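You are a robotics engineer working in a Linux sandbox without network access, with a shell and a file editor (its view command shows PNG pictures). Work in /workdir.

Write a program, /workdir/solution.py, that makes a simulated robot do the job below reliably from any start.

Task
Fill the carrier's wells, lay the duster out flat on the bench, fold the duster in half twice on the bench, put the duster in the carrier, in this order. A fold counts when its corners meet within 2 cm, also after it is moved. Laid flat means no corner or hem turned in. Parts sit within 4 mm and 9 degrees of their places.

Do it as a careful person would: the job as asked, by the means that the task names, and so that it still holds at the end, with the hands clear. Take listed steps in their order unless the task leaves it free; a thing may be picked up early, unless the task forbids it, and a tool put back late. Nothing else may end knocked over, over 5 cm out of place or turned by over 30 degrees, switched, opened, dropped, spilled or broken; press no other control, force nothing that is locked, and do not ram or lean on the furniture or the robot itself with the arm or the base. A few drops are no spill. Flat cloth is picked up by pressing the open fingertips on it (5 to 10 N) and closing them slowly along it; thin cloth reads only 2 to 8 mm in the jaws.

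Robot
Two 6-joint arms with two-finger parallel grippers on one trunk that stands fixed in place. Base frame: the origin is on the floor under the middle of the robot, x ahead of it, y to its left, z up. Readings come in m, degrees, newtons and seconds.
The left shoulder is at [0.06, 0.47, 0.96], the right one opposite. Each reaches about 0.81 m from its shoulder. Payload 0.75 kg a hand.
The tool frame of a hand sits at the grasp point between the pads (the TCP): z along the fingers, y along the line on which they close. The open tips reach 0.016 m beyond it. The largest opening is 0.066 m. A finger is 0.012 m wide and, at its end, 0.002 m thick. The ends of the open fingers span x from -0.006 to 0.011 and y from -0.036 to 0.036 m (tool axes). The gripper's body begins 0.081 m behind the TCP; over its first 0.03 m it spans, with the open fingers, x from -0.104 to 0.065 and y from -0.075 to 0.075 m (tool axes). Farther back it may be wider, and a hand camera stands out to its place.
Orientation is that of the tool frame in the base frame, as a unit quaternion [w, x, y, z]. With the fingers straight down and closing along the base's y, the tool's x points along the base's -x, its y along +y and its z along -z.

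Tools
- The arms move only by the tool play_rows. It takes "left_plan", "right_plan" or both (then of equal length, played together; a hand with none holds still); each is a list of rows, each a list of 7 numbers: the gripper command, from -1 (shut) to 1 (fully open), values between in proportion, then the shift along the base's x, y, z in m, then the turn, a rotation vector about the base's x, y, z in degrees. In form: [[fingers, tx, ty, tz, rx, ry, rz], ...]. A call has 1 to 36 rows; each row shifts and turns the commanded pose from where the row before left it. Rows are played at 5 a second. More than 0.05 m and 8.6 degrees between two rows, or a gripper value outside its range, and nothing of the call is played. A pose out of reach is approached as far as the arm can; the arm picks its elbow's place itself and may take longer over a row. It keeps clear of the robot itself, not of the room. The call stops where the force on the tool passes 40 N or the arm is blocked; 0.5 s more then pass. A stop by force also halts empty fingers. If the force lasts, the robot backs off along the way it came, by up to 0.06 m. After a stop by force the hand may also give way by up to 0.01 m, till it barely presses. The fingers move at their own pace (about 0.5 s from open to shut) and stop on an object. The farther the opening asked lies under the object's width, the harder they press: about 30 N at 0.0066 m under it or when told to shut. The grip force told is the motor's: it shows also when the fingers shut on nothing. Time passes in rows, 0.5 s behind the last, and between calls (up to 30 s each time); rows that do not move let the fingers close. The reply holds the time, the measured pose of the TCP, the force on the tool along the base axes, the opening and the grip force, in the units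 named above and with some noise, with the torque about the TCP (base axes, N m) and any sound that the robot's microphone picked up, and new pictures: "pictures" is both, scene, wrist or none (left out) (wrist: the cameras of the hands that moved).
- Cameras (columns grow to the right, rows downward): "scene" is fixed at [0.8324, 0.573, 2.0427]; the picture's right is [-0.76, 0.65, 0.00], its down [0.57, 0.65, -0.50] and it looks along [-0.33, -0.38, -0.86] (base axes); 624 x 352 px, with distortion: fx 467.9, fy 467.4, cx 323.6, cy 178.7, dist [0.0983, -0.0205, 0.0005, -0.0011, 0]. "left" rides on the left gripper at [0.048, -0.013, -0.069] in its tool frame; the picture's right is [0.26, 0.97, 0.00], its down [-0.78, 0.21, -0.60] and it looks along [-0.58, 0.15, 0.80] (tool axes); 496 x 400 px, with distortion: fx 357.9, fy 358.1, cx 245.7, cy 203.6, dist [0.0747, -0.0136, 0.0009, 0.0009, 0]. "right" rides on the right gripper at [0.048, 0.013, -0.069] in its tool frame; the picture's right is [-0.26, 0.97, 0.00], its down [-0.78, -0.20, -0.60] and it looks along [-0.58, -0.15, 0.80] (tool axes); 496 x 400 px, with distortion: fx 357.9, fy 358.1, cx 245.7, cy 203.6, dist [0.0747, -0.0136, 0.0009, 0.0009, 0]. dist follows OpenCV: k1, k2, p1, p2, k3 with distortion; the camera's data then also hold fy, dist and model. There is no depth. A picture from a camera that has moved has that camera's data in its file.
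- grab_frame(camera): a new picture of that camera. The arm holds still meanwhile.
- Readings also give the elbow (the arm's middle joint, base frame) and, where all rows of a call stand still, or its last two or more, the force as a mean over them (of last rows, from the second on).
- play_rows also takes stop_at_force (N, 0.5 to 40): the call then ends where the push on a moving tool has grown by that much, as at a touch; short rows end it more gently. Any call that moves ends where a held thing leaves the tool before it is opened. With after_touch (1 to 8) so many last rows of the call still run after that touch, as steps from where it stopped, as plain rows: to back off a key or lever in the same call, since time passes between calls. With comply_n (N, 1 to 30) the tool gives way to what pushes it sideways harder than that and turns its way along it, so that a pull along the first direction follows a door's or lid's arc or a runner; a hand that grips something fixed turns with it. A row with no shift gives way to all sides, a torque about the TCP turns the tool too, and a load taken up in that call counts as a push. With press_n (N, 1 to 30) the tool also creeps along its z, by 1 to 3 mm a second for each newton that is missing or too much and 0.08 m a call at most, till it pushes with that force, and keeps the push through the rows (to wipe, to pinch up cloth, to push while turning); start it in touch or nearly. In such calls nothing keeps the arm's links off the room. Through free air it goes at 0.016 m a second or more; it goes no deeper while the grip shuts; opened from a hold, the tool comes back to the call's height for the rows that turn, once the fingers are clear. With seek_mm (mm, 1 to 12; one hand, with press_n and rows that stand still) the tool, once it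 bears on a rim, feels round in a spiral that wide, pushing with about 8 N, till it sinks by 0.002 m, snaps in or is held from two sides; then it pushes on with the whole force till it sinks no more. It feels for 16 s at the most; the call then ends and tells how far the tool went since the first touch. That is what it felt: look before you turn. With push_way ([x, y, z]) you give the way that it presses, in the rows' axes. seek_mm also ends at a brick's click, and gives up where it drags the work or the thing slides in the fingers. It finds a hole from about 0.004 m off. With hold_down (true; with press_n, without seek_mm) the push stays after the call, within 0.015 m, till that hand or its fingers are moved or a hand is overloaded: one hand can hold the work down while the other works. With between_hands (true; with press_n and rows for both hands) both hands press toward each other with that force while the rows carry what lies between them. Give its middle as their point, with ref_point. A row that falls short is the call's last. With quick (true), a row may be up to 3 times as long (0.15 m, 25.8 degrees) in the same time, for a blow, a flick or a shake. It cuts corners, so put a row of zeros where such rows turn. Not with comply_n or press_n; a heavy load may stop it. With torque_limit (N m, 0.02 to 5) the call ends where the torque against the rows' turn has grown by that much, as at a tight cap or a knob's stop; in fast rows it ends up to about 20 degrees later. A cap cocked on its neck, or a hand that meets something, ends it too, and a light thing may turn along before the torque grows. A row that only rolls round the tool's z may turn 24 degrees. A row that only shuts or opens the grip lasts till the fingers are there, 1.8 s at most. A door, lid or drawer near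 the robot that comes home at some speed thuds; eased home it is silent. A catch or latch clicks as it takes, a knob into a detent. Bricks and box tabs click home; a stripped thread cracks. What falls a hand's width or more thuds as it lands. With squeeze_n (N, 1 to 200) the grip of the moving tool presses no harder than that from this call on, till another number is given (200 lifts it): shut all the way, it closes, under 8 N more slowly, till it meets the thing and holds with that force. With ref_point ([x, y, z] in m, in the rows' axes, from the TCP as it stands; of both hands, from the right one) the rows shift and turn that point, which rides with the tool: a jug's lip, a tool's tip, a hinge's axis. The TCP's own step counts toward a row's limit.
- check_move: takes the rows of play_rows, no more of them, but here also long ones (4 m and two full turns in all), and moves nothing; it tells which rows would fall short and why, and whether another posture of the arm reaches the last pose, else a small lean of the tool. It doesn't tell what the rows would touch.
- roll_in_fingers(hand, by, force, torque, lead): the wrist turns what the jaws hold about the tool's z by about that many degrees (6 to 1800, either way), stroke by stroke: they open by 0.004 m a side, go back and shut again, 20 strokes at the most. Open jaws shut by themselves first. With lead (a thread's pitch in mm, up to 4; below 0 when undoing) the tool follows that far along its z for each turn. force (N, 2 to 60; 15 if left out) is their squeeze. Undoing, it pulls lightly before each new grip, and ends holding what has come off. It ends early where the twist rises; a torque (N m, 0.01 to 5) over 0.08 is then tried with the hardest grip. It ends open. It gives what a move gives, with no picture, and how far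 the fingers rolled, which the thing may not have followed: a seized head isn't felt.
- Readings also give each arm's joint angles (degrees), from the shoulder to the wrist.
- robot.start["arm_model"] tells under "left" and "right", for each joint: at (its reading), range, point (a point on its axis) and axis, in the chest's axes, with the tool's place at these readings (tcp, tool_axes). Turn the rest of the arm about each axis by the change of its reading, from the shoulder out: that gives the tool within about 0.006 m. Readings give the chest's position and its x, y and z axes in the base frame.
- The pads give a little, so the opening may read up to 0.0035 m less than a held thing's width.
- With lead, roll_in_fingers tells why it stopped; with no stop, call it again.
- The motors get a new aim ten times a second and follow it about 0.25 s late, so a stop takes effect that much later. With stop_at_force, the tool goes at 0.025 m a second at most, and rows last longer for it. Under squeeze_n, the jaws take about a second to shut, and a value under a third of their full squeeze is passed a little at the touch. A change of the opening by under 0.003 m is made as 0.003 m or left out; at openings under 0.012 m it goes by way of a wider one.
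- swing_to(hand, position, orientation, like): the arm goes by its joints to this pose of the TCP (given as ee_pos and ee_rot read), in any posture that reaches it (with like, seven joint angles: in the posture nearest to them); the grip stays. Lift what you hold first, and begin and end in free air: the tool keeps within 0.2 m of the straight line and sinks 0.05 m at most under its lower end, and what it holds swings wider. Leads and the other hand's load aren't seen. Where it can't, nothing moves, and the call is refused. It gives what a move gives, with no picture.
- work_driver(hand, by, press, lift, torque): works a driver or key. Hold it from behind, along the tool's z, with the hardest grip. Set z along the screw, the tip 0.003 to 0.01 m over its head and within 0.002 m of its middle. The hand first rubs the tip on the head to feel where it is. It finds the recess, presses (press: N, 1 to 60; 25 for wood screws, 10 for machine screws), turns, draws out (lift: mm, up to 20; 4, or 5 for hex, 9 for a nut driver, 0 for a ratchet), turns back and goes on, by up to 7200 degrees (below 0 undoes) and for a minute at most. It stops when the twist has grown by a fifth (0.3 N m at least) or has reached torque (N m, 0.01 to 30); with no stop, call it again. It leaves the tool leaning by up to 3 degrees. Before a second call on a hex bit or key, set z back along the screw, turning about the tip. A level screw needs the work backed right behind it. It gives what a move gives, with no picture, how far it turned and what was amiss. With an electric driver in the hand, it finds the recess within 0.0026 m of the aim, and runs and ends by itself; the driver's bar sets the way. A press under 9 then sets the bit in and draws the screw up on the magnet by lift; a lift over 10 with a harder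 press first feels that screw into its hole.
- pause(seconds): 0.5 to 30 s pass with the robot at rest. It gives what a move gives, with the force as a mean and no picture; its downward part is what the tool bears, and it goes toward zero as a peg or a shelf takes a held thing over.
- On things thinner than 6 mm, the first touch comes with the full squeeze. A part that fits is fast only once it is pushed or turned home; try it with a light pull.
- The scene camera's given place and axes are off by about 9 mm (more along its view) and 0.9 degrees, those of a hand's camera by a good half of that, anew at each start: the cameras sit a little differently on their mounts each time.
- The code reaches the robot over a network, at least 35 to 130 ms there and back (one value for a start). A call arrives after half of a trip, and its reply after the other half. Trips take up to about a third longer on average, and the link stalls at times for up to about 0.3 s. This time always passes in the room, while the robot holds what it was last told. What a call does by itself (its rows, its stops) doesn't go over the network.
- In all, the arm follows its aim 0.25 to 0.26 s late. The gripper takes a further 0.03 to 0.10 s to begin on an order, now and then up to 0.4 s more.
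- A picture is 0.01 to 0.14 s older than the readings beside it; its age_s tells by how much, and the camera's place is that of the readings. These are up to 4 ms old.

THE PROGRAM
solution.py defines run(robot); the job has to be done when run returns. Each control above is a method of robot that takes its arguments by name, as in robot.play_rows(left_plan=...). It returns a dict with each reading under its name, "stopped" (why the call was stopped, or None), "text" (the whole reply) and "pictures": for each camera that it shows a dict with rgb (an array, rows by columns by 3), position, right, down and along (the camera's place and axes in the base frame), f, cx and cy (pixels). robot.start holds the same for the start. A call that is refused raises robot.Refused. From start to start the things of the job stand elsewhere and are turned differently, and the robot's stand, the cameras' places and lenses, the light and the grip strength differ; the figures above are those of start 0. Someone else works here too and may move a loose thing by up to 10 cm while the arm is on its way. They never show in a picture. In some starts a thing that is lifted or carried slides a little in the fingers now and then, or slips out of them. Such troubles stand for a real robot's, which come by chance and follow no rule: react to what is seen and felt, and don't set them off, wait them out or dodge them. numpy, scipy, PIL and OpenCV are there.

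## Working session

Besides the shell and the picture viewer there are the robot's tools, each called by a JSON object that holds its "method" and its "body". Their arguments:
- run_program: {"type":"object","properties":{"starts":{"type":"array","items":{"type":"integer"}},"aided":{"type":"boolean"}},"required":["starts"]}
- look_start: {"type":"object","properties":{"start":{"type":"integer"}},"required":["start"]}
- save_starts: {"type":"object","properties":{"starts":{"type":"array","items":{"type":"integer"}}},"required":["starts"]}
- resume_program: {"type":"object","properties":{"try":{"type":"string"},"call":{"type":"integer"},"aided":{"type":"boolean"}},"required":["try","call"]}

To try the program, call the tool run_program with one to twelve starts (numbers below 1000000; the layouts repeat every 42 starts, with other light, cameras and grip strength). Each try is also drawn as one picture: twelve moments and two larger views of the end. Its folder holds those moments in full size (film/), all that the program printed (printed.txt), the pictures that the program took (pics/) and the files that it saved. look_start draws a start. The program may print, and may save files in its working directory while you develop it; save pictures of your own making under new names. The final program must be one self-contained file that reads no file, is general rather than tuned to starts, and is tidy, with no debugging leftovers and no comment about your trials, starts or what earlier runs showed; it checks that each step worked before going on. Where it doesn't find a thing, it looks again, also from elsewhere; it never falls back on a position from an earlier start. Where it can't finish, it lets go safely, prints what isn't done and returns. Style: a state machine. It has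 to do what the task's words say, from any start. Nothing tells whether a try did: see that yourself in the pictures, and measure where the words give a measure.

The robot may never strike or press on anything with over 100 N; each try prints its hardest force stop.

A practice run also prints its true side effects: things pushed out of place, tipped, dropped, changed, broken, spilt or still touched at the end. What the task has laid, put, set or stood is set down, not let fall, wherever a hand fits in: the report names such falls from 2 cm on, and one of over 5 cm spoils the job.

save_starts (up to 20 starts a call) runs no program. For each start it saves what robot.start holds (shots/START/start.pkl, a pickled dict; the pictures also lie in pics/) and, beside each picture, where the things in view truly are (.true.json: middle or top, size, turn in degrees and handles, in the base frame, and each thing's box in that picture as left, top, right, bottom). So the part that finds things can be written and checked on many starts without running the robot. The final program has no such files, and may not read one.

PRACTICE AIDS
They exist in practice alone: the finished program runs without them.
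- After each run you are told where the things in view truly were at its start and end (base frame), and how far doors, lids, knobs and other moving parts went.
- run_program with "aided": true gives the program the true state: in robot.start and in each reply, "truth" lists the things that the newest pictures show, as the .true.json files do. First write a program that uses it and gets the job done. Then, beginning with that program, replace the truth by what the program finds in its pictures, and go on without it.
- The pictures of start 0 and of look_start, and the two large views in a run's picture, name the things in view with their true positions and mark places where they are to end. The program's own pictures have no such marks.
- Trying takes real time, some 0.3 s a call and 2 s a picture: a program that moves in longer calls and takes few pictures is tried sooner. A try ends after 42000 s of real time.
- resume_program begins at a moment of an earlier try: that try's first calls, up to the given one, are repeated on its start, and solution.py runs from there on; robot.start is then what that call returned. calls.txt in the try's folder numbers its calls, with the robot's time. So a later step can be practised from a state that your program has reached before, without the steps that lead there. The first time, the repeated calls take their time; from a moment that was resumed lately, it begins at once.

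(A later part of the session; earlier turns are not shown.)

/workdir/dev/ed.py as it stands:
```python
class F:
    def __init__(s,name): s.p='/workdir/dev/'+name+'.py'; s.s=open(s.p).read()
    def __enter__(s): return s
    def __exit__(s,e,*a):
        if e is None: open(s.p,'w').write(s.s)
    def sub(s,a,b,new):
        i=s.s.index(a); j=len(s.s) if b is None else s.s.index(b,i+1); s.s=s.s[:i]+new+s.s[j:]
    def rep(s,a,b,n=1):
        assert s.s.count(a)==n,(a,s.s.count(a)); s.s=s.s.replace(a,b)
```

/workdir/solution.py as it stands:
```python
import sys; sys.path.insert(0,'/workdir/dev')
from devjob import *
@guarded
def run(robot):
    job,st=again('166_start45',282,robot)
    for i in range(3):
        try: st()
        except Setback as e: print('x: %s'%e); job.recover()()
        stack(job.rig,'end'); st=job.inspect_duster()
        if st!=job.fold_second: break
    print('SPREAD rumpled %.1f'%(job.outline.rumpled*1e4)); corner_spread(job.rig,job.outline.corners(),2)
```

```bash
cd /workdir/dev; sed -n '421,1000p' e_cloth.py
```

```text
        arm.grip = -1.0
        if rig.reply["stopped"]:
            print('   GATHER', rig.reply["stopped"][60:200], arm.force, rig.other(arm).force)  # DEV
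            rig.set_grip(arm, 0)
        rig.move({arm: shifted(arm.tool, UP * 0.025)}, speed=0.08)
        note(rig, 'PINCH', arm)  # DEV
        if HELD + 0.0003 <= arm.width < style.most:
            return True
        rig.move({arm: shifted(tools[-1], 0.012 * UP)}, speed=0.08)
        self.stroke({arm: -inward})
        return False

    def carry(self, goals, speed=0.2):
        """Take the hands that hold the duster through their poses (with no speed, one a row), and see that it came along."""
        if any(tool is None for tools in goals.values() for tool in tools):
            raise Setback("a place is out of reach")
        widths = {arm: arm.width for arm in goals}
        if speed is None:
            self.rig.play(goals, quick=True)
        else:
            self.rig.move(goals, speed)
        for arm, tools in goals.items():
            note(self.rig, 'carried', arm, tools[-1])  # DEV
            if arm.width < HELD <= widths[arm]:
                raise Setback("the duster slipped out of the fingers")
            if length(gap(arm.tool, tools[-1])[3:]) > 0.04:
                raise Setback("a hand that carries the duster was held up")

    def stroke(self, ways):
        """Open the fingers, stroke the hem outward with the inner ones and lift them off."""
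        self.rig.play({arm: [None] * 3 for arm in ways}, dict.fromkeys(ways, order(GAPE)))
        strokes = {}
        for arm, outward in ways.items():
            rotation = tilted(hand(yaw_of(arm)), outward, 8)
            tools = (aloft(arm, arm.tip + out * outward - UP * 0.003, rotation, 0.95) for out in np.linspace(0.012, 0.044, 9))
            tools = list(itertools.takewhile(lambda tool: tool is not None and has_room(tool, GAPE, self.solids), tools))
            strokes[arm] = [tools[0], tools[-1]] if tools else [arm.tool] * 2
        self.rig.move(strokes, speed=0.08)
        self.rig.move({arm: clear_of_bench(arm) for arm in ways})

    def release(self):
        self.stroke({arm: way(yaw_of(arm) + hold.outward) for arm, hold in self.holds.items()})
        self.holds.clear()

    def put_down(self):
        """Lay down what may still be held: where it was taken if that is near, else in the open."""
        holds = self.holds
        park(self.rig, *(arm for arm in self.rig.arms if arm not in holds))
        if all(arm.tip[2] < BENCH + 0.15 for arm in holds):
            tools = {arm: hold.tool if length(gap(arm.tool, hold.tool)[3:]) < 0.12 else arm.tool for arm, hold in holds.items()}
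            self.rig.move({arm: shifted(tool, UP * (0.012 - clearance(apply(tool, hand_points(GAPE)), self.solids)))
                           for arm, tool in tools.items()}, speed=0.1)
            self.release()
        elif len(holds) == 1:
            self.trail_out(*holds)
        else:
            self.lay_away(min(length(self.left.tip - self.right.tip), 0.3))

    # -------- one hand on a crumpled duster

    def dragging(self, tip, goal, inward):
        """Poses for dragging a tip to a goal with the left hand's fingertips, or None."""
        arm, turned = self.left, wrap(bearing(inward) - bearing(tip.inward))
        points = np.linspace(tip.point + 0.018 * tip.inward, goal + 0.018 * inward, 5)
        yaws = arm.toward(points[2]) + np.linspace(-0.5, 0.5, 5) * np.clip(turned, -100, 100)
        tools = [aloft(arm, point, hand(yaw)) for point, yaw in zip(points, yaws)]
        return tools if all(tool is not None and has_room(tool, 0, self.solids) for tool in tools) else None

    def overhang(self, points):
        """How far points of the duster lie too near the bench's edge, or the robot, to be pinched."""
        return np.maximum(-0.146 - apply(inverse(self.carrier), points)[..., 0], NEAREST - 0.005 - points[..., 0])

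    def standing_on(self, outline, near):
        """A hand, and a pose for it with both fingertips on the duster, as close to a point as may be."""
        spots = outline.grid.points(BENCH)[::5, ::5][outline.mask[::5, ::5]]
        spots = spots[self.overhang(spots) < -0.018]
        depths = outline.depth(spots) if len(spots) else np.zeros(0)
        spots = spots[depths > min(0.022, 0.8 * depths.max(initial=0))]
        for arm, spot in itertools.product(self.rig.arms, spots[np.argsort(length(spots - near))]):
            tool = aloft(arm, spot, hand(arm.toward(spot)))
            if tool is not None and has_room(tool, OPENING, self.solids):
                park(self.rig, self.rig.other(arm))
                return arm, tool
        raise Setback("the duster is out of reach")

    def draw_in(self, outline):
        """Slide the part of the duster that lies nearest the robot farther onto the bench."""
        arm, tool = self.standing_on(outline, outline.rim[self.overhang(outline.rim).argmax()])
        ends = [aloft(arm, apply(tool, TIP) + 0.055 * way(toward), tool[:3, :3]) for toward in (0, 30, 60)]
        self.slide(arm, [tool, next((end for end in ends if end is not None and has_room(end, GAPE, self.solids)), None)], GAPE)

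    def fetch(self, outline):
        """Pinch the duster's top layer and lift it, so that it falls open, and trail it out. Returns where it was let go."""
        arm, tool = self.standing_on(outline, outline.middle - way(np.random.uniform(-60, 60)))
        closing = unit(at_height(tool[:3, 1], 0))
        if not any(self.pinch(arm, tool, closing, Pinch(opening)) for opening in (0.035, 0.05, OPENING)):
            raise Setback("the fingers got no hold of the duster")
        self.holds[arm] = Hold(arm.tool)
        self.carry({arm: [clear_of_bench(arm, 0.3)]})
        return self.trail_out(arm)

    def trail_out(self, arm):
        """Lay the duster that hangs from one hand down in a line, its lowest corner first. Returns where it was let go."""
        frame = lane(self.carrier, 0.275, -0.01)
        legs = (((0.06, 0.12, 0.5), (-0.05, 0.08, 0.5), (0.03, 0.1, 0.3), (0.22, 0.19, 0.1), (0.37, 0.26, 0.025))
                if arm is self.left else ((0.16, 0.12, 0.42), (0.14, 0.11, 0.2), (0.06, 0.04, 0.025)))
        self.carry({arm: [aloft(arm, point, hand(arm.toward(point))) for point in apply(frame, legs)]})
        self.release()
        return apply(frame, legs[-1])

    # -------- both hands on a hem

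    def take_corner(self, arm, tip, other, solids):
        """Look at a tip closely and pinch it by the hem that runs toward another point."""
        for _ in range(3):
            outline = close_look(self.rig, arm, tip.point + 0.02 * tip.inward)
            near = [seen for seen in outline.tips() if length(seen.point - tip.point) < 0.05]
            if not near:
                draw(self.rig, outline, 'lost')  # DEV
                raise Setback("the duster's corner is no longer where it was seen")
            tip = outline.sharpened(min(near, key=lambda seen: length(seen.point - tip.point) + seen.angle / 2000))
            tool, inward, along = over_corner(arm, tip, other, solids)
            draw(self.rig, outline, 'tip', [] if tool is None else apply(tool, [TIP + [0, s * GAPE / 2, 0] for s in (1, -1)]))  # DEV
            if self.pinch(arm, tool, inward, ONE_PLY):
                yaw = yaw_of(arm)
                self.holds[arm] = Hold(arm.tool, bearing(along) - yaw, bearing(-inward) - yaw, 0.024 + 0.004 * (inward @ along))
                return
        raise Setback("the fingers got no hold of the duster")

    def take_hem(self, first, second):
        """The right hand takes one tip, then the left hand the other."""
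        park(self.rig, self.left)
        self.take_corner(self.right, first, second.point, self.solids)
        self.take_corner(self.left, second, first.point, self.solids + [hand_solid(self.right.tool, 0.02)])
        self.carry({arm: [raised(arm, 0.07)] for arm in self.holds})

    @property
    def whole_hem(self):
        """The distance of hands that hold a whole hem between them."""
        return SIDE - sum(hold.inset for hold in self.holds.values())

    def hem_poses(self, frame, span, legs):
        """Poses of the hands that carry a hem along the frame. A leg is (x, height) or (x, height, lean, toward)."""
        goals, apart = {}, np.clip(400 * (0.26 - span), 0, 35)      # on a short hem the hands lean away from each other
        for arm, y, side in ((self.right, 0.0, 1), (self.left, span, -1)):
            ahead, goals[arm] = bearing(frame[:3, 0]), []
            for x, z, lean, toward in ((*leg, apart, 90)[:4] for leg in legs):
                rotation = hand(ahead + side * 90 - self.holds[arm].hem, lean, ahead + side * toward)
                goals[arm].append(aloft(arm, apply(frame, (x, y + self.holds[self.right].inset, z)), rotation))
        return goals

    def carry_hem(self, frame, span, legs, speed=0.2):
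        self.carry(self.hem_poses(frame, span, legs), speed)

    def put_hem(self, frame, span):
        """Set the held hem down along the frame's y axis, drawn straight, so that its corners fall outward."""
        self.carry_hem(frame, span, [(MARGIN + 0.02, 0.04, 25, 90)], speed=0.1)
        self.carry_hem(shifted(frame, -0.006 * frame[:3, 1]), span + 0.012, [(MARGIN, 0.014, 25, 90)], speed=0.06)
        self.release()

    def hang_up(self):
        """Lift the hem and draw the hands apart, to its length or until it is taut. Returns their distance."""
        left, right, pulls = self.left, self.right, []
        span = min(length(left.tip - right.tip) - 0.003, self.whole_hem)
        self.carry_hem(lane(self.carrier, 0.275, -0.01), span, [(0.07, 0.38)])
        away = unit(at_height(left.tip - right.tip, 0))
        while span < self.whole_hem - 0.01 and len(pulls) < 20:
            before = length(left.tip - right.tip)
            self.carry({left: [shifted(left.tool, away * 0.012)]}, speed=0.08)
            pulls.append((right.force - left.force) @ away / 2)
            span = length(left.tip - right.tip)
            if span - before < 0.006 or pulls[-1] - pulls[0] > 2.5:
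                return span - 0.008
        return self.whole_hem

    def draw_over_edge(self, frame, span):
        """Lower the hanging duster before the bench and draw it over the edge, till its lower hem lies at the frame's origin."""
        before = apply(inverse(frame) @ self.carrier, [(-0.185, 0.25, 0), (-0.185, 0.55, 0)])[:, 0].min()
        self.carry_hem(frame, span, [(before, 0.38)])
        self.rig.take(self.rig.robot.pause(seconds=1.0))
        self.carry_hem(frame, span, [(before, 0.3)])
        self.carry_hem(frame, span, [(-0.02, 0.28), (0.09, 0.23), (0.17, 0.175)], speed=0.15)
        self.carry_hem(frame, span, [(0.2, 0.16)], speed=0.06)

    def lay_away(self, span):
        """Lay the hanging duster out from the bench's edge on, and let go as far away as the right hand reaches."""
        frame = lane(self.carrier, 0.28, -0.01)
        self.draw_over_edge(frame, span)
        ends = itertools.product(np.arange(0.32, 0.15, -0.01), np.arange(0.015, 0.05, 0.01))
        for reach, height in sorted(ends, key=lambda end: end[1] - 0.5 * end[0]):
            last = self.hem_poses(frame, span, [(reach, height)])[self.right][0]
            if last is not None and has_room(last, GAPE, self.solids):
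                break
        print('   LAY span %.3f release at %.3f %.3f' % (span, reach, height))  # DEV
        if reach < 0.285:       # too short to lay it flat: its near corners are to be taken next
            self.carry_hem(frame, span, [(0.235, 0.17)], speed=0.08)
        self.carry_hem(frame, span, [(reach - 0.02, 0.09), (reach, height)], speed=0.15)
        self.release()

    def swing_out(self, span):
        """Swing the hanging duster out, so that its far hem lands beyond the hands' reach, and draw it straight."""
        frame = lane(self.carrier, 0.275, -0.01)
        for reach in np.arange(0.31, 0.15, -0.01):
            if self.hem_poses(frame, span, [(reach + 0.005, 0.365)])[self.right][0] is not None:
                break
        print('   SWING span %.3f reach %.3f' % (span, reach))  # DEV
        legs = [(reach - short, height) for short, height in
                ((0.27, 0.365), (0.18, 0.365), (0.09, 0.365), (0, 0.365), (0, 0.345), (0.025, 0.245), (0.07, 0.16), (0.09, 0.14))]
        self.carry_hem(frame, span, legs[:1])
        self.rig.take(self.rig.robot.pause(seconds=2.0))
        self.carry_hem(frame, span, legs[1:], speed=None)
        self.carry_hem(frame, span, [(0.09, 0.085)], speed=0.12)
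        self.put_hem(frame, span)

    # -------- folding

    def lower_corner(self, arm, expected, inward):
        """The corner that lies on the bench, seen from the hand above it; None while it is hidden."""
        view = self.rig.look(arm)
        outline, fingers = Outline(expected, 0.14, 0.001).add(view), view.on_level(view.pixels(arm.tip), BENCH)[0]
        tips = [outline.sharpened(tip) for tip in outline.tips(0.018) if tip.inward @ inward > 0.7 and length(tip.point - fingers) > 0.022]
        draw(self.rig, outline, 'hem', [expected]); print('   CORNER', arm.side, [((t.point - expected)[:2] * 1e3).round() for t in tips])  # DEV
        return min((tip.point for tip in tips), key=lambda point: point @ inward, default=None)

    def lower_hem(self, frame):
        """Carry the held hem back till both lower corners have been seen. Returns their frame, or None if they lie badly."""
        corners = dict.fromkeys((self.right, self.left))
        self.carry_hem(frame, self.whole_hem, [(0.15, 0.125, 20, 145)], speed=0.1)
        for leg in ((0.11, 0.095), (0.08, 0.075), (0.05, 0.06), (0.02, 0.055)):
            self.carry_hem(frame, self.whole_hem, [(*leg, 45, 145)], speed=0.1)
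            for arm, y, inward in ((self.right, 0, 45), (self.left, SIDE, -45)):
                if corners[arm] is None:
                    corners[arm] = self.lower_corner(arm, apply(frame, (0.02, y, 0)), frame[:3, :3] @ way(inward))
            right, left = corners.values()
            if right is not None and left is not None:
                found = holding(spin(bearing(left - right) - 90.4), (left + right) / 2, np.array([0.005, SIDE / 2 + 0.003, 0]))
                return found if abs(length(left - right) - SIDE + 0.005) < 0.015 and apply(inverse(frame), left)[1] < SIDE + 0.035 else None
        return None

    def fold_square(self):
        """Lay the held duster's lower half anew, and bring the held hem back onto the corners that are seen lying there."""
        frame = lane(self.carrier, 0.3, 0.03)
        for _ in range(3):
            self.draw_over_edge(frame, self.whole_hem)
            found = self.lower_hem(frame)
            if found is not None:
                return self.put_hem(found, self.whole_hem)
        self.swing_out(self.whole_hem)
        raise Setback("the duster's lower half does not lie straight")

    def edge_point(self, arm, corner, along, inward, distance):
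        """From close by: the point of the folded duster's edge that lies this far along it from a corner."""
        outline = close_look(self.rig, arm, corner + 0.04 * along + 0.015 * inward)
        point = corner + (distance + np.nan_to_num(outline.offset(corner + 0.03 * inward, along))) * along
        offset = outline.offset(point, inward)
        print('   EDGE %.4f %.4f' % ((point - corner) @ along - distance, offset))  # DEV
        if np.isnan(offset):
            raise Setback("the duster's edge is no longer where it was seen")
        return point + offset * inward

    def carry_edge(self, origin, along, legs, speed=0.1):
        """Take the strip's end along it. A leg is (distance, shift to the far side, height, lean along the strip, yaw)."""
        arm, hold = self.left, self.holds[self.left]
        level = hand(bearing(-along) - hold.outward, -np.degrees(np.arcsin(hold.tool[2, 0])))
        self.carry({arm: [aloft(arm, origin + distance * along + aside * np.cross(along, UP) + height * UP, spin(yaw) @ tilted(level, along, lean))
                          for distance, aside, height, lean, yaw in legs]}, speed)

    def take_edge(self, point, along):
        """Pinch both layers at the strip's end, lift them and see that neither has stayed behind."""
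        arm = self.left
        tool = over_hem(arm, point, along, self.solids, TWO_PLY)
        if not self.pinch(arm, tool, along, TWO_PLY):
            raise Setback("the fingers got no hold of the duster")
        self.holds[arm] = edge_hold(tool, along)
        self.carry_edge(point, along, [(0.052, 0.006, 0.052, 0, 8)])
        view = self.rig.look(arm)
        pixels = view.pixels([point + inset * along + offset * np.cross(UP, along)
                              for inset in (0.01, 0.014, 0.018) for offset in np.arange(-0.06, 0.06, 0.003)])
        cloth = sample(yellowness(view), pixels[view.sees(pixels)]) > 0
        print('   BEHIND', cloth.sum(), len(cloth))  # DEV
        if cloth.sum() > 0.4 * len(cloth) + 2:
            raise Setback("the fingers did not get both layers")

    def strip_at_hand(self, corners):
        """Whether the left hand can stand upright on the right end of the once folded duster."""
        along = unit(corners[3] - corners[0])
        tools = (over_hem(self.left, corners[0] + 0.07 * np.cross(along, UP) + off * along, along, self.solids, TWO_PLY, 0)
                 for off in (-0.005, 0.005))
        return all(tool is not None and abs(tool[2, 0]) < 0.2 for tool in tools) and corners[:, 0].min() > 0.25

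    def shift_strip(self, corners):
        """Slide the once folded duster to where it is folded again."""
        frame, along = lane(self.carrier, 0.29, 0.03), unit(corners[3] - corners[0])
        middles = np.linspace(corners.mean(0), apply(frame, (SIDE / 4, SIDE / 2 + 0.025, 0)), 3)
        bearings = np.linspace(bearing(along), bearing(frame[:3, 1]), 3)
        lead = np.clip(2 * (middles[-1] - middles[0]) @ along, -0.05, 0.05)
        self.slide(self.left, [aloft(self.left, middle + lead * way(to), hand(to - 90)) for middle, to in zip(middles, bearings)], OPENING)

    def watch_corner(self, corner, first, second):
        """How far off its place the right hand's camera sees a corner, where sides of these directions meet."""
        outline = Outline(corner, 0.12, 0.001).add(self.rig.look(self.right))
        draw(self.rig, outline, 'watch', [corner])  # DEV
        return outline.offset(corner + 0.035 * second, first, 0.012) * first + outline.offset(corner + 0.05 * first, second) * second

    def fold_strip(self, corners):
        """With the left hand, bring the strip's right end onto its left end.

        A swerve keeps the loose far corner from falling inward. It drags the lower half a little, which the right hand watches."""
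        arm, along = self.left, unit(corners[3] - corners[0])
        ahead = np.cross(along, UP)
        right = self.edge_point(arm, corners[0], ahead, along, 0.068)
        left = self.edge_point(arm, corners[3], ahead, -along, 0.065)
        lookout = self.right.aiming(hand(bearing(along), 30), corners[3], 0.62, (0.0, -0.2))
        self.rig.move({self.right: lookout}, speed=0.25, grips={self.right: 1})
        before = self.watch_corner(corners[3], -along, ahead)
        self.take_edge(right, along)
        self.carry_edge(right, along, [(0.065, 0.016, 0.08, -15, 15), (0.105, 0.027, 0.103, -32, 20)])
        dragged = np.nan_to_num(self.watch_corner(corners[3], -along, ahead) - before)
        print('   DRAGGED', (dragged[:2] * 1e3).round(), self.right.tip)  # DEV
        left = left + dragged
        self.carry_edge(left, along, [(-0.153, 0.032, 0.092, -32, 20), (-0.108, 0.026, 0.068, -25, 15), (-0.068, 0.02, 0.043, -25, 8)])
        self.carry_edge(left, along, [(-0.033, 0.014, 0.023, -25, 0), (-0.022, 0, 0.02, -25, 0)], speed=0.05)
        self.stroke({arm: along})
        self.holds.clear()

    # -------- putting the folded duster away

    def shift_packet(self, arm, corners, goal):
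        """Slide the folded duster, square to the carrier, till the middle of its crease lies at a goal."""
        inward, behind = np.cross(UP, unit(corners[1] - corners[0])), self.carrier[:3, 1]
        points = np.linspace(corners[:2].mean(0) + 0.035 * inward, goal + 0.035 * behind, 5)
        yaws = np.linspace(bearing(inward), bearing(behind), 5) - 180 * (arm is self.left)
        self.slide(arm, [easiest(arm, [holding(hand(yaw, lean), point) for lean in range(0, 46, 3)],
                                 lambda tool: has_room(tool, OPENING, self.solids)) for point, yaw in zip(points, yaws)], OPENING)

    def loading_place(self):
        """Where the right hand can get under the crease beside the carrier, as near its middle line as may be."""
        behind = self.carrier[:3, 1]
        for nearer in np.arange(0, 0.05, 0.01):
            place = apply(self.carrier, (-nearer, 0.3, 0))
            place = place + behind * max(0.0, -0.03 - place[1])
            if self.right.stretch(scooping(place, behind, 40, OPENING)) < 0.89:
                break
        return place

    def crease_at_hand(self, corners):
        middle, inward = corners[:2].mean(0), np.cross(UP, unit(corners[1] - corners[0]))
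        return abs(apply(inverse(self.carrier), middle)[0]) < 0.06 and inward @ self.carrier[:3, 1] > 0.98 and all(
            sawing(self.right, middle + off * inward, inward, self.solids) for off in (-0.006, 0.008))

    def take_crease(self, point, inward):
        """Work a finger of the right hand under the crease, and grip all layers by their faces."""
        rig, arm, tools = self.rig, self.right, sawing(self.right, point, inward, self.solids) or [None]
        self.press_on(arm, tools[0], OPENING, 3)
        tools = [shifted(tool, UP * (arm.tool[2, 3] - tools[0][2, 3] + 0.002)) for tool in tools]
        rig.play({arm: tools[1:]})
        note(rig, 'PINCH under', arm, tools[-1])  # DEV
        if gap(arm.tool, tools[-1])[3:] @ inward > 0.008:
            rig.move({arm: shifted(tools[0], UP * 0.005)}, speed=0.06)
            raise Setback("the finger did not get under the duster")
        widths, eased = np.r_[np.linspace(OPENING, 0, 9)[1:], 0], np.minimum(np.arange(9) / 4, 1)
        rig.play({arm: [shifted(tools[-1], share * (0.005 * UP - 0.004 * inward) - tools[-1][:3, 1] * (OPENING - max(width, 0.004)) / 2)
                        for width, share in zip(widths, eased)]}, {arm: order(widths)})
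        note(rig, 'PINCH', arm)  # DEV
        if arm.width < 3 * HELD:
            raise Setback("the fingers got no hold of the duster")

    def stow_packet(self, corners):
        """With the right hand, draw the folded duster by its crease low over the wall, and lay it in the compartment."""
        arm, along, behind = self.right, unit(corners[1] - corners[0]), self.carrier[:3, 1]
        inward, goal = np.cross(UP, along), apply(self.carrier, COMPARTMENT)

        def poses(width, legs):
            return [scooping(goal + distance * behind + UP * height, behind, tilt, width) for distance, height, tilt in legs]
        park(self.rig, self.left)
        point = self.edge_point(arm, corners[0], along, inward, SIDE / 4)
        self.take_crease(point, inward)
        self.carry({arm: [shifted(arm.tool, UP * 0.045 - 0.025 * inward)]}, speed=0.07)
        self.carry({arm: poses(0.004, [(0.17, 0.055, 42), (0.11, 0.05, 40), (0.07, 0.03, 36), (0.03, 0.018, 25), (SCOOP - 0.078, 0.012, 5)])}, speed=0.07)
        self.rig.set_grip(arm, 0.03)
        self.rig.move({arm: poses(0.03, [(-0.085, 0.018, -5), (-0.095, 0.04, -12), (-0.09, 0.12, -15)])}, speed=0.08)
        stack(self.rig, 'stowed')  # DEV


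class Opener:
    """Chooses, from each new outline, the next move that brings a crumpled or badly folded duster nearer to flat."""

    def __init__(self, hands):
        self.hands = hands
        self.begin()

    def begin(self, folded=False):
        self.marks = []     # places where a tip is less worth taking
        self.head = None        # where the hanging duster was let go: the tip farthest from there is a true corner
        self.best, self.fruitless = 0.0, 9 if folded else 0
        self.swings = 0     # in a row

    def doubts(self, outline, tips):
        """How unlike a true corner each tip is."""
        points = np.array([tip.point for tip in tips]).reshape(-1, 3)
        doubts = np.array([abs(tip.angle - 88) / (15 if tip.angle > 88 else 22) + min(outline.roughness(tip), 40) / 12 for tip in tips])
        for point, weight in self.marks:
            doubts += weight * (length(points - point) < 0.055)
        if self.head is not None and tips:
            doubts += 10 * (length(outline.rim - self.head).max() - length(points - self.head)) - 1.5
        return doubts

    def choose(self, outline):
        """The cost of the tips most like the ends of one hem; these; and how to drag one of them into reach first."""
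        hands = self.hands
        meeting = apply(hands.carrier, (0.02, 0.26, 0))     # a spot that both hands reach
        detour = 5 if outline.area > 0.7 * SIDE ** 2 else 1     # the cost of a drag, which spoils a duster that lies nearly open

        def taking(arm, tip, other, *more):
            return over_corner(arm, tip, other.point, hands.solids + list(more))[0]

        tips = [tip for tip in outline.tips() if hands.overhang(tip.point) < 0]
        pairs, best = [], (np.inf, None, None, None)
        for (first, one), (second, two) in itertools.permutations(zip(tips, self.doubts(outline, tips)), 2):
            across = second.point - first.point
            pairs.append((one + two + 40 * outline.bulge(first, second) + 0.5 * (1 - unit(across)[1])
                          + max(3 * (SIDE - length(across)), 40 * (length(across) - SIDE - 0.01)), first, second))
        for cost, first, second in sorted(pairs, key=lambda pair: pair[0]):
            if cost > best[0]:
                break
            right = taking(hands.right, first, second)
            if right is not None and second.point[1] - first.point[1] > 0.08 \
                    and taking(hands.left, second, first, hand_solid(right, 0.035)) is not None:
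                return cost, first, second, None
            drags = [(first, meeting)] if length(first.point - meeting) > 0.07 else []
            drags += [(second, first.point + 0.29 * way(70))] * (right is not None)
            for tip, goal in drags:
                total = cost + detour + 50 * max(outline.depth(np.linspace(tip.point, goal, 9)).max() - 0.025, 0)
                tools = hands.dragging(tip, goal, unit(outline.middle - goal)) if total < best[0] else None
                if tools is not None:
                    best = total, first, second, tools
        return best

    def step(self, outline):
        hands = self.hands
        if self.best and outline.area > 1.15 * self.best:
            self.fruitless = 0
        self.best = max(self.best, outline.area)
        cost, first, second, drag = self.choose(outline) if self.fruitless < 5 else (np.inf, None, None, None)
        print('   CHOICE %.1f' % cost, first and (int(first.angle), int(second.angle), drag and drag[0][:2, 3]))  # DEV
        if cost > 4 and self.fruitless < 5 and hands.overhang(outline.rim).max() > 0:
            self.fruitless += 1
            return hands.draw_in(outline)
        if cost > 11:
            self.begin()
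            self.head = hands.fetch(outline)
            return
        self.marks, self.head = self.marks + [(first.point, 1.2), (second.point, 1.2)], None
        self.fruitless += 1
        if drag is not None:
            hands.slide(hands.left, drag, 0)
            self.marks = [(apply(drag[-1], TIP), -1.5)]
            return
        self.fruitless += outline.area < 0.7 * SIDE ** 2
        hands.take_hem(first, second)
        span = hands.hang_up()
        near_hem = np.cross(first.inward + second.inward, second.point - first.point)[2] > 0
        swing = near_hem and self.swings < 2 and (cost < 3.5 or outline.area > 0.7 * SIDE ** 2) and span > hands.whole_hem - 0.02
        self.swings = self.swings + 1 if swing else 0
        (hands.swing_out if swing else hands.lay_away)(span)
        self.marks = [(at_height(arm.tip, BENCH), 1.5) for arm in hands.rig.arms]
```

```bash
cd /workdir/dev; cat sol_whole.py; echo ------; cat devjob.py; echo -----; cat q.sh; cat s.sh; cat g.sh; cat f.sh
```

```text
import sys; sys.path.insert(0,'/workdir/dev')
from devjob import *
@guarded
def run(robot):
    job=Job(Proxy(robot)); numbered(job.rig.robot); job.patience=900
    job.run(job.resume)
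------
from devutil import *
from g_job import *
hook_outline(Outline)
START=os.getcwd().split('start')[-1]
def resumed(name,robot):
    job=Job.__new__(Job); got=load(name,robot)
    if isinstance(got[1],dict): job.rig=got[0]; job.__dict__.update(got[1])
    else:
        job.rig,job.calibration=got[:2]; job.parts=make_parts(); job.waiting=[]
        for p in job.parts: p.frame=well_frame(job.carrier,p.name); p.fallen=False; p.handled=True
    for k,v in DEFAULTS().items(): job.__dict__.setdefault(k,v)
    job.setbacks=collections.Counter(); numbered(job.rig.robot); renew(job); return job
def DEFAULTS(): return dict(layings=0,holds={},folds=None,outline=None,expected=None,marks=[],held=None,goals=None,calibrated=True,parts_seen=False,stowed=False,stuck=False)
def keep(job,name): save(name+'_'+START,job.rig,{k:v for k,v in job.__dict__.items() if k not in('rig','setbacks')})
Arm.balance=np.ones(3,np.float32)
def shot(rig,arm,name): cv2.imwrite('g%s.png'%name,np.uint8(np.clip(rig.look(arm).rgb[...,::-1],0,255)))
def tilt(T,axis,deg): return holding(turn(axis*np.radians(deg))@T[:3,:3],apply(T,TIP))
def variant():
    k=int(open('/workdir/ck/variant').read()); open('/workdir/ck/variant','w').write(str(k+1)); return k
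def tcorners(rig):
    return np.array(truth_of(rig.robot.grab_frame(camera='scene'))['duster']['own_corners'])

def checkpoint(job):
    rig=job.rig; rob=rig.robot; rep=rig.reply; rig.robot=None; rig.reply={k:v for k,v in rep.items() if k!='pictures'}
    d={k:v for k,v in job.__dict__.items() if k not in('rig','setbacks')}; job.calibration.sightings=[]
    os.makedirs('ck',exist_ok=True); pickle.dump((rig,d),__import__('gzip').open('ck/%d.pkl.gz'%rob.n,'wb',1)); rig.robot=rob; rig.reply=rep
    print('STATE folds',job.folds,'t=%.0f'%rep['time'])
builtins.checkpoint=checkpoint
def again(run,call,robot):
    """the job as it was after an inspection; returns it and its next state"""
    job=Job.__new__(Job); job.rig,d=pickle.load(__import__('gzip').open('/workdir/runs/%s/ck/%d.pkl.gz'%(run,call))); job.__dict__.update(d)
    for k,v in DEFAULTS().items(): job.__dict__.setdefault(k,v)
    job.rig.robot=Proxy(robot,call); job.setbacks=collections.Counter(); numbered(job.rig.robot); renew(job)
    return job,{None:job.open_duster,0:job.fold_first,1:job.fold_second,2:job.stow_duster}[job.folds]

def watch_pinches(job):
    """a picture after every closing"""
    real=job.rig.robot._r
    class W:
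        def __getattr__(s,n): return getattr(real,n)
        def play_rows(s,**k):
            side='left' if 'left_plan' in k else 'right'; closing='press_n' in k and k[side+'_plan'][-1][0]<-0.99
            r=real.play_rows(**k,**({'pictures':'wrist'} if closing else {}))
            if closing: cv2.imwrite('g%03dshut_%.0f.png'%(job.rig.robot.n,r[side+'_gripper_width']*1e4),np.uint8(r['pictures'][side]['rgb'][70:370,100:400,::-1]))
            return r
    job.rig.robot._r=W()

def trace_legs(job,split=True):
    import e_cloth
    real=e_cloth.carry
    def carry(rig,goals,speed=0.2):
        n=len(next(iter(goals.values())))
        for g in ([{a:t[i:i+1] for a,t in goals.items()} for i in range(n)] if split else [goals]):
            real(rig,g,speed); c=tcorners(rig)
            print('LEG',*[((a.tip-UP*BENCH)*1e3).round().astype(int) for a in goals],'|',*((c-UP*BENCH)*1e3).round().astype(int))
    e_cloth.carry=carry

def guarded(f):
    def run(robot):
        quiet()
        try: f(robot)
        except Exception:
            import traceback; print('CRASH',' | '.join(l.strip() for l in traceback.format_exc().split('\n')[-9:] if '^^' not in l and l.strip())[-420:],file=sys.__stdout__)
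    return run

def closeups(job,folds):
    o=job.outline; rig=job.rig
    if not 0.024<o.area<0.036 or o.depth(o.corners()).min()<-0.02: return
    q=o.corners(); arm=rig.left if o.middle[1]>-0.08 else rig.right; p=q[3]+0.03*unit(q[1]-q[3]); stack(rig,'seen')
    T=[t for t in (arm.aiming(hand(yaw,lean),p,0.19,(0.0,-0.25)) for yaw in (-40,-20,0) for lean in (-10,0,10)) if arm.reaches(t) and t[0,3]>0.24]
    if T: rig.move({arm:T[0]},speed=0.25); snap(rig,arm,'c')
builtins.closeups=closeups

def renew(job):
    if not hasattr(job,'hands'): job.hands=ClothHands(job.rig); job.opener=Opener(job.hands)
    job.hands.carrier,job.hands.solids=job.carrier,job.solids(None); job.opener.__dict__.setdefault('swings',0); job.patience=job.rig.reply['time']+500
-----
# compact log of the last n runs
for d in $(ls -dtr /workdir/runs/*_start* | tail -${1:-1}); do echo; echo "== $(basename $d)"; grep -E 'STOP|#|TRUE|: [a-z]|one:|Done|CHOICE|GATHER|STATE|SPREAD|LAY|SWING|PINCH' $d/log.txt | sed -E 's/pairs\(01 12 23 30 02 13\)//; s/ +/ /g; s/\. / /g; s/\.\]/]/g; s/\[ /[/g; s/^[0-9]+ PINCH (.*) t=.* lean ([0-9]+) .* w ([0-9.-]+).*/\1\2:\3/; s/^[0-9]+ TRUE open ([0-9.]+) top [0-9.]+/\1/; s/^([0-9]+) STATE folds (.*)/=> \2 #\1@/; s/^[0-9]+ CHOICE ([0-9.inf-]+).*array.*/c\1drag/; s/^[0-9]+ CHOICE ([0-9.inf-]+).*/c\1/; s/^[0-9]+ SPREAD . /s/; s/^[0-9]+ (LAY|SWING) span 0(.[0-9]+) (release at|reach) 0(.[0-9]{2}).*/\1\2,\4/; s/^[0-9]+ STOP.*as much as was asked.*//' | cut -c1-${W:-100} | tr '\n' ' ' | tr '@' '\n' | sed 's/  */ /g' | tail -${N:-24}; done
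P=${P:-'STACK|STOP|#|TRUE|: [a-z]|one:|Done|CHOICE|CORNER|GATHER|STATE|SPREAD|LAY|SWING|PINCH'} W=${W:-125} N=${N:-60} /workdir/dev/shown.sh ${1:-1} ${2:-5} ${3:-0.6} 'top_*.png' 'g*c.png' | sed 's/pairs(01 12 23 30 02 13)//; s/  */ /g; s/ tip .* lean/ lean/; s/ str .*w / w /; s/\. / /g; s/\.]/]/g'
cd /workdir; for d in $(ls -dtr runs/*_start* | tail -$1); do grep -hE "PINCH|STACK" $d/log.txt | sed -E 's/.* w ([0-9.]+).*/w \1/; s/ +/ /g' | tr '\n' ' '; echo; done; python3 - $1 <<'P'
import cv2,glob,numpy as np,os,sys
rows=[]
for d in sorted(glob.glob('runs/*_start*'),key=os.path.getmtime)[-int(sys.argv[1]):]:
    ims=[cv2.imread(f) for f in sorted(glob.glob(d+'/g*c.png'))]
    rows+=[np.hstack([cv2.resize(np.uint8(255*(i/255)**0.75),(210,182),interpolation=cv2.INTER_AREA) for i in ims[j:j+7]]) for j in range(0,len(ims),7)]
w=max(r.shape[1] for r in rows)
cv2.imwrite('dev/v.png',np.hstack(rows) if w==210 else np.vstack([np.pad(r,((0,0),(0,w-r.shape[1]),(0,0))) for r in rows]))
P
cd /workdir; D=$(ls -dtr runs/*_start* | tail -$1); for d in $D; do grep -hE "STACK |DRAGGED|BEHIND|SPREAD|SHAPE|STATE|PINCH|CRASH|: " $d/log.txt | sed -E 's/^[0-9]+ +//; s/PINCH.* w /w /; s/ +/ /g; s/(DRAGGED \[[^]]*\]).*/\1/; s/SHAPE area [0-9.]+//; s/ at \[.*//; s/\.( |\])/\1/g' | tr '\n' ' '; echo; done; python3 dev/mp.py ${3:-4} ${2:-0.55} $(for d in $D; do ls $d/top*_[2N]*.png | tail -1; ls $d/top*spread* | tail -1; done)
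```

```bash
cd /workdir/dev; cp e_cloth.py old/e_cloth_202.py; cp g_job.py old/g_job_202.py
cat > /tmp/e.py <<'E'
from ed import F
with F('e_cloth') as f:
    f.rep("(-0.033, 0.014, 0.023, -25, 0), (-0.022, 0, 0.02, -25, 0)]","(-0.031, 0.014, 0.023, -25, 0), (-0.019, 0, 0.02, -25, 0)]",1)
    f.rep("corners[3], ahead, -along, 0.065)","corners[3], ahead, -along, 0.063)",1)
with F('g_job') as f:
    f.rep("2: ((3, 0.0165),)}","2: ((3, 0.0175), (2, 0.022))}",1)
    f.rep("self.setbacks[step] > 3","self.setbacks[step] > 4",1)
E
PYTHONPATH=. python3 /tmp/e.py; python3 build.py /tmp/built.py; wc /tmp/built.py; cp sol_whole.py ../solution.py
```

```text
2384 lines
unbound set()
unused [] []
  2383  14739 122809 /tmp/built.py
```

{"method": "run_program", "body": {"starts": [50,52], "aided": true}}

```text
start 50: the program ran to its end; ended at 996 s after 397 calls; force stops 11, the hardest at 58 N; side effects: hc case is still touched; picture: runs/203_start50/film.png
truly, at the start (base frame, m): screen spray middle [0.598, -0.262, 0.796], turned -87.0 degrees; contact cleaner middle [0.59, -0.132, 0.791], turned -87.0 degrees; dusting brush middle [0.583, -0.008, 0.784], turned -87.0 degrees; heat paste middle [0.602, -0.327, 0.767], turned -87.0 degrees; solder dispenser middle [0.594, -0.197, 0.775], turned -87.0 degrees; fuse pack middle [0.586, -0.067, 0.77], turned -87.0 degrees; duster middle [0.507, 0.261, 0.761], its own corners [[0.482, 0.269, 0.741], [0.424, 0.203, 0.761], [0.631, 0.228, 0.741], [0.549, 0.365, 0.742]], 24% lying open; bench top [0.575, -0.115, 0.74], turned -93.0 degrees; carrier top [0.387, -0.119, 0.744], turned -93.0 degrees; folded blue t-shirt middle [0.436, -0.592, 0.769], turned -92.0 degrees; folded blue t-shirt middle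 [0.442, -0.6, 0.749], turned -95.0 degrees
truly, at the end (base frame, m): screen spray middle [0.351, -0.27, 0.798], turned -39.0 degrees; contact cleaner middle [0.359, -0.431, 0.761], turned -91.0 degrees; dusting brush middle [0.285, -0.279, 0.785], turned -103.0 degrees; heat paste middle [0.291, -0.34, 0.768], turned 38.0 degrees; solder dispenser middle [0.215, -0.285, 0.775], turned -70.0 degrees; fuse pack middle [0.415, -0.077, 0.761], turned -76.0 degrees; duster middle [0.507, 0.261, 0.761], its own corners [[0.482, 0.269, 0.741], [0.424, 0.203, 0.761], [0.631, 0.228, 0.741], [0.549, 0.365, 0.742]], 24% lying open; bench top [0.575, -0.115, 0.74], turned -93.0 degrees; carrier top [0.265, -0.135, 0.744], turned -84.0 degrees; folded blue t-shirt middle [0.436, -0.592, 0.769], turned -92.0 degrees; folded blue t-shirt middle [0.442, -0.6, 0.749], turned -95.0 degrees; house-call carrier middle [0.272, -0.199, 0.757], turned -84.0 degrees

start 52: the program ran to its end; ended at 962 s after 577 calls; force stops 0; side effects: none; picture: runs/203_start52/film.png
truly, at the start (base frame, m): screen spray middle [0.515, -0.437, 0.796], turned -96.0 degrees; contact cleaner middle [0.527, -0.307, 0.791], turned -96.0 degrees; dusting brush middle [0.539, -0.183, 0.784], turned -96.0 degrees; heat paste middle [0.508, -0.501, 0.767], turned -96.0 degrees; solder dispenser middle [0.521, -0.372, 0.775], turned -96.0 degrees; fuse pack middle [0.534, -0.242, 0.77], turned -96.0 degrees; duster middle [0.482, 0.115, 0.761], its own corners [[0.457, 0.124, 0.741], [0.397, 0.061, 0.761], [0.605, 0.077, 0.741], [0.529, 0.217, 0.742]], 24% lying open; bench top [0.534, -0.263, 0.74], turned -96.0 degrees; carrier top [0.346, -0.259, 0.744], turned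 -96.0 degrees; house-call carrier middle [0.34, -0.324, 0.757], turned -96.0 degrees; long steel tray middle [0.524, -0.342, 0.746], turned -96.0 degrees
truly, at the end (base frame, m): screen spray middle [0.404, -0.41, 0.796], turned -42.0 degrees; contact cleaner middle [0.397, -0.473, 0.791], turned -110.0 degrees; dusting brush middle [0.335, -0.403, 0.784], turned -130.0 degrees; heat paste middle [0.329, -0.465, 0.767], turned 149.0 degrees; solder dispenser middle [0.265, -0.396, 0.775], turned -82.0 degrees; fuse pack middle [0.26, -0.459, 0.77], turned -96.0 degrees; duster middle [0.549, 0.162, 0.742], its own corners [[0.357, 0.042, 0.741], [0.453, 0.359, 0.749], [0.642, 0.306, 0.743], [0.585, -0.015, 0.752]], 80% lying open; bench top [0.534, -0.263, 0.74], turned -96.0 degrees; carrier top [0.346, -0.259, 0.744], turned -96.0 degrees; blue plug middle [0.344, 0.545, 0.746], turned -96.0 degrees; white plug middle [0.346, 0.6, 0.746], turned -96.0 degrees; blue lead middle [0.474, 0.531, 0.743]; house-call carrier middle [0.34, -0.324, 0.757], turned -96.0 degrees; white lead middle [0.479, 0.585, 0.743]; folded blue t-shirt middle [0.375, -0.734, 0.769], turned -94.0 degrees; yellow lead middle [0.485, 0.64, 0.743]
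```

```bash
cd /workdir; head -70 runs/203_start50/log.txt | cut -c1-220
```

```text
 40 heat paste score 0.85 [ 0.607  -0.3256  0.7446] [0.0001 0.0003 1.    ] False
 43    near 0.86 [0.4307 0.5507 2.5793]
 48    in hand 0.96 [ 0.2  0.8 -0.4  2.1 -0.3 -2.5] 0.0461
 52    in hand 0.93 [-0.1  0.2 -0.2  0.1  0.3 -0. ] 0.0461
 58    down [1.8953 0.6653 1.5915]
 62    rings 160 [-0.5369  0.3807  0.    ] 0.1
 62    seated [0.68 0.34]
 64 contact cleaner score 0.87 [ 0.5972 -0.132   0.7459] [0.0014 0.0016 1.    ] False
 67    near 0.94 [-0.845  -0.9576  1.0662]
 72    in hand 0.96 [ 0.3  0.  -0.2 -1.4 -0.1 -1.5] 0.0401
 76    in hand 1.00 [ 0.   0.5 -0.3  0.5 -0.4 -1. ] 0.0401
 81    STOP row 3 (right hand): the force on the tool changed by as much as was asked; the 
 83    down [6.4498 1.0453 2.8576]
 87    rings 93 [1.3301 0.3615 0.    ] 0.4
 87    seated [0.75 0.34]
 89 screen spray score 0.87 [ 0.6041 -0.2613  0.7441] [0.001  0.0001 1.    ] False
 92    near 0.86 [-0.448   0.0699  2.0012]
 98    in hand 0.99 [ 0.4  0.3 -0.2  1.3 -0.8 -1.2] 0.0331
102    in hand 0.86 [-0.1  0.  -0.3  0.4  0.4 -0.1] 0.0331
105    down [2.161  0.175  1.3088]
109    rings 67 [ 1.095  -0.3288  0.    ] 0.5
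109    seated [0.71 0.27]
111 dusting brush score 0.80 [ 0.5916 -0.0069  0.7437] [-0.0008  0.0015  1.    ] False
114    near 0.87 [-2.9541 -3.2166  4.4176]
121    in hand 0.97 [ 0.5  1.7 -0.3  0.7 -0.4 -0.9] 0.025
125    in hand 0.95 [-0.   1.   0.5  1.3  0.5 -0.6] 0.025
128    down [ 1.2222 -0.4178  0.522 ]
132    rings 121 [1.6187 0.8062 0.    ] 0.3
132    seated [0.57 0.29]
134 solder dispenser score 0.91 [ 0.6019 -0.1964  0.7433] [0.0009 0.0015 1.    ] False
137    near 0.96 [-1.4082 -0.6214  3.4091]
142    in hand 1.00 [-0.5  0.4 -0.1  1.1  0.3 -0.8] 0.0216
146    in hand 0.98 [-0.2  0.2  0.   0.1 -0.4 -0.3] 0.0216
149    STOP row 4 (right hand): the force on the tool changed by as much as was asked; the 
152    STOP row 8 (right hand): it sank and bears again, or is held from two sides; the com
152    down [ -0.6169 -11.6925   3.8903]
156    rings 92 [ -5.3871 -10.8185   0.    ] 3.7
156    seated [0.69 0.36]
158 fuse pack score 0.81 [ 0.5955 -0.0673  0.7433] [-0.0004  0.0001  1.    ] False
161    near 0.95 [-1.1465 -0.7037 -0.6491]
167    in hand 1.00 [ 1.7  1.2 -0.  -5.7 -0.2 -2.5] 0.0415
169    #169 ['right hand out of reach, approached as far as the arm can: row 31 (row 31: joint 6 at its end (1 is at the shoulder); short by 0.014 m and 6.0 degrees)']
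171    in hand 1.00 [ 0.8  3.4 -1.6  1.5 -1.4 -2.8] 0.0415
177    down [ 1.5749 -0.2861  0.954 ]
181 fuse pack score 0.50 [ 0.3731 -0.1318  0.7426] [ 0.0002 -0.0006  1.    ] False
184    near 0.93 [ 4.5662  0.5867 -3.8115]
190    in hand 1.00 [-0.6 -0.2 -0.   1.3 -0.  -2.2] 0.0211
194    in hand 0.77 [  2.1   5.8  -4.1  -3.2  -0.5 -10.9] 0.0211
199    STOP row 1 (right hand): the force on the tool changed by as much as was asked; the 
202    down [10.7396 -5.4869 11.3725]
203    in hand 0.85 [  0.2 -13.4  -0.5  -1.3   1.7 -15.6] 0.0211
205    in hand 0.88 [ 1.  -0.2  0.4 -0.1 -0.3 -0.5] 0.0211
208    STOP row 2 (right hand): the force on the tool passed its limit at 45 N (the reading
209    STOP row 3 (right hand): the force on the tool changed by as much as was asked; the 
212    down [  9.6658 -35.5429  19.5705]
213    in hand 1.00 [ -0.2 -22.6   2.8  -9.4  -1.7  -8. ] 0.0211
215    in hand 0.79 [-0.1  3.   0.5  1.9 -0.5  2.3] 0.0211
217    STOP row 2 (right hand): the force on the tool passed its limit at 45 N (the reading
218    STOP row 3 (right hand): the force on the tool changed by as much as was asked; the 
220    STOP row 8 (right hand): it sank and bears again, or is held from two sides; the com
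221    down [ 23.5889 -22.6698  23.0506]
222    in hand 0.77 [  1.6 -14.9  -0.9  -4.6  -0.8  -4.7] 0.0211
224    in hand 0.81 [  2.5 -25.   -1.7  -6.3   0.8 -20.9] 0.0211
225    STOP row 5 (right hand): the force on the tool passed its limit at 56 N (the reading
226    STOP row 2 (right hand): the force on the tool passed its limit at 57 N (the reading
227    STOP row 3 (right hand): the force on the tool changed by as much as was asked; the 
230    down [ 25.8795 -11.4009  61.2832]
231    in hand 0.89 [-1.9 11.4  0.7 -0.7  0.4  8.1] 0.0218
233    in hand 0.89 [ 2.1  1.8 -0.2 -0.6 -1.4  2.6] 0.0221
237    in hand 0.67 [ -0.8 -31.1   3.4  -7.    0.1 -14.4] 0.0214
```

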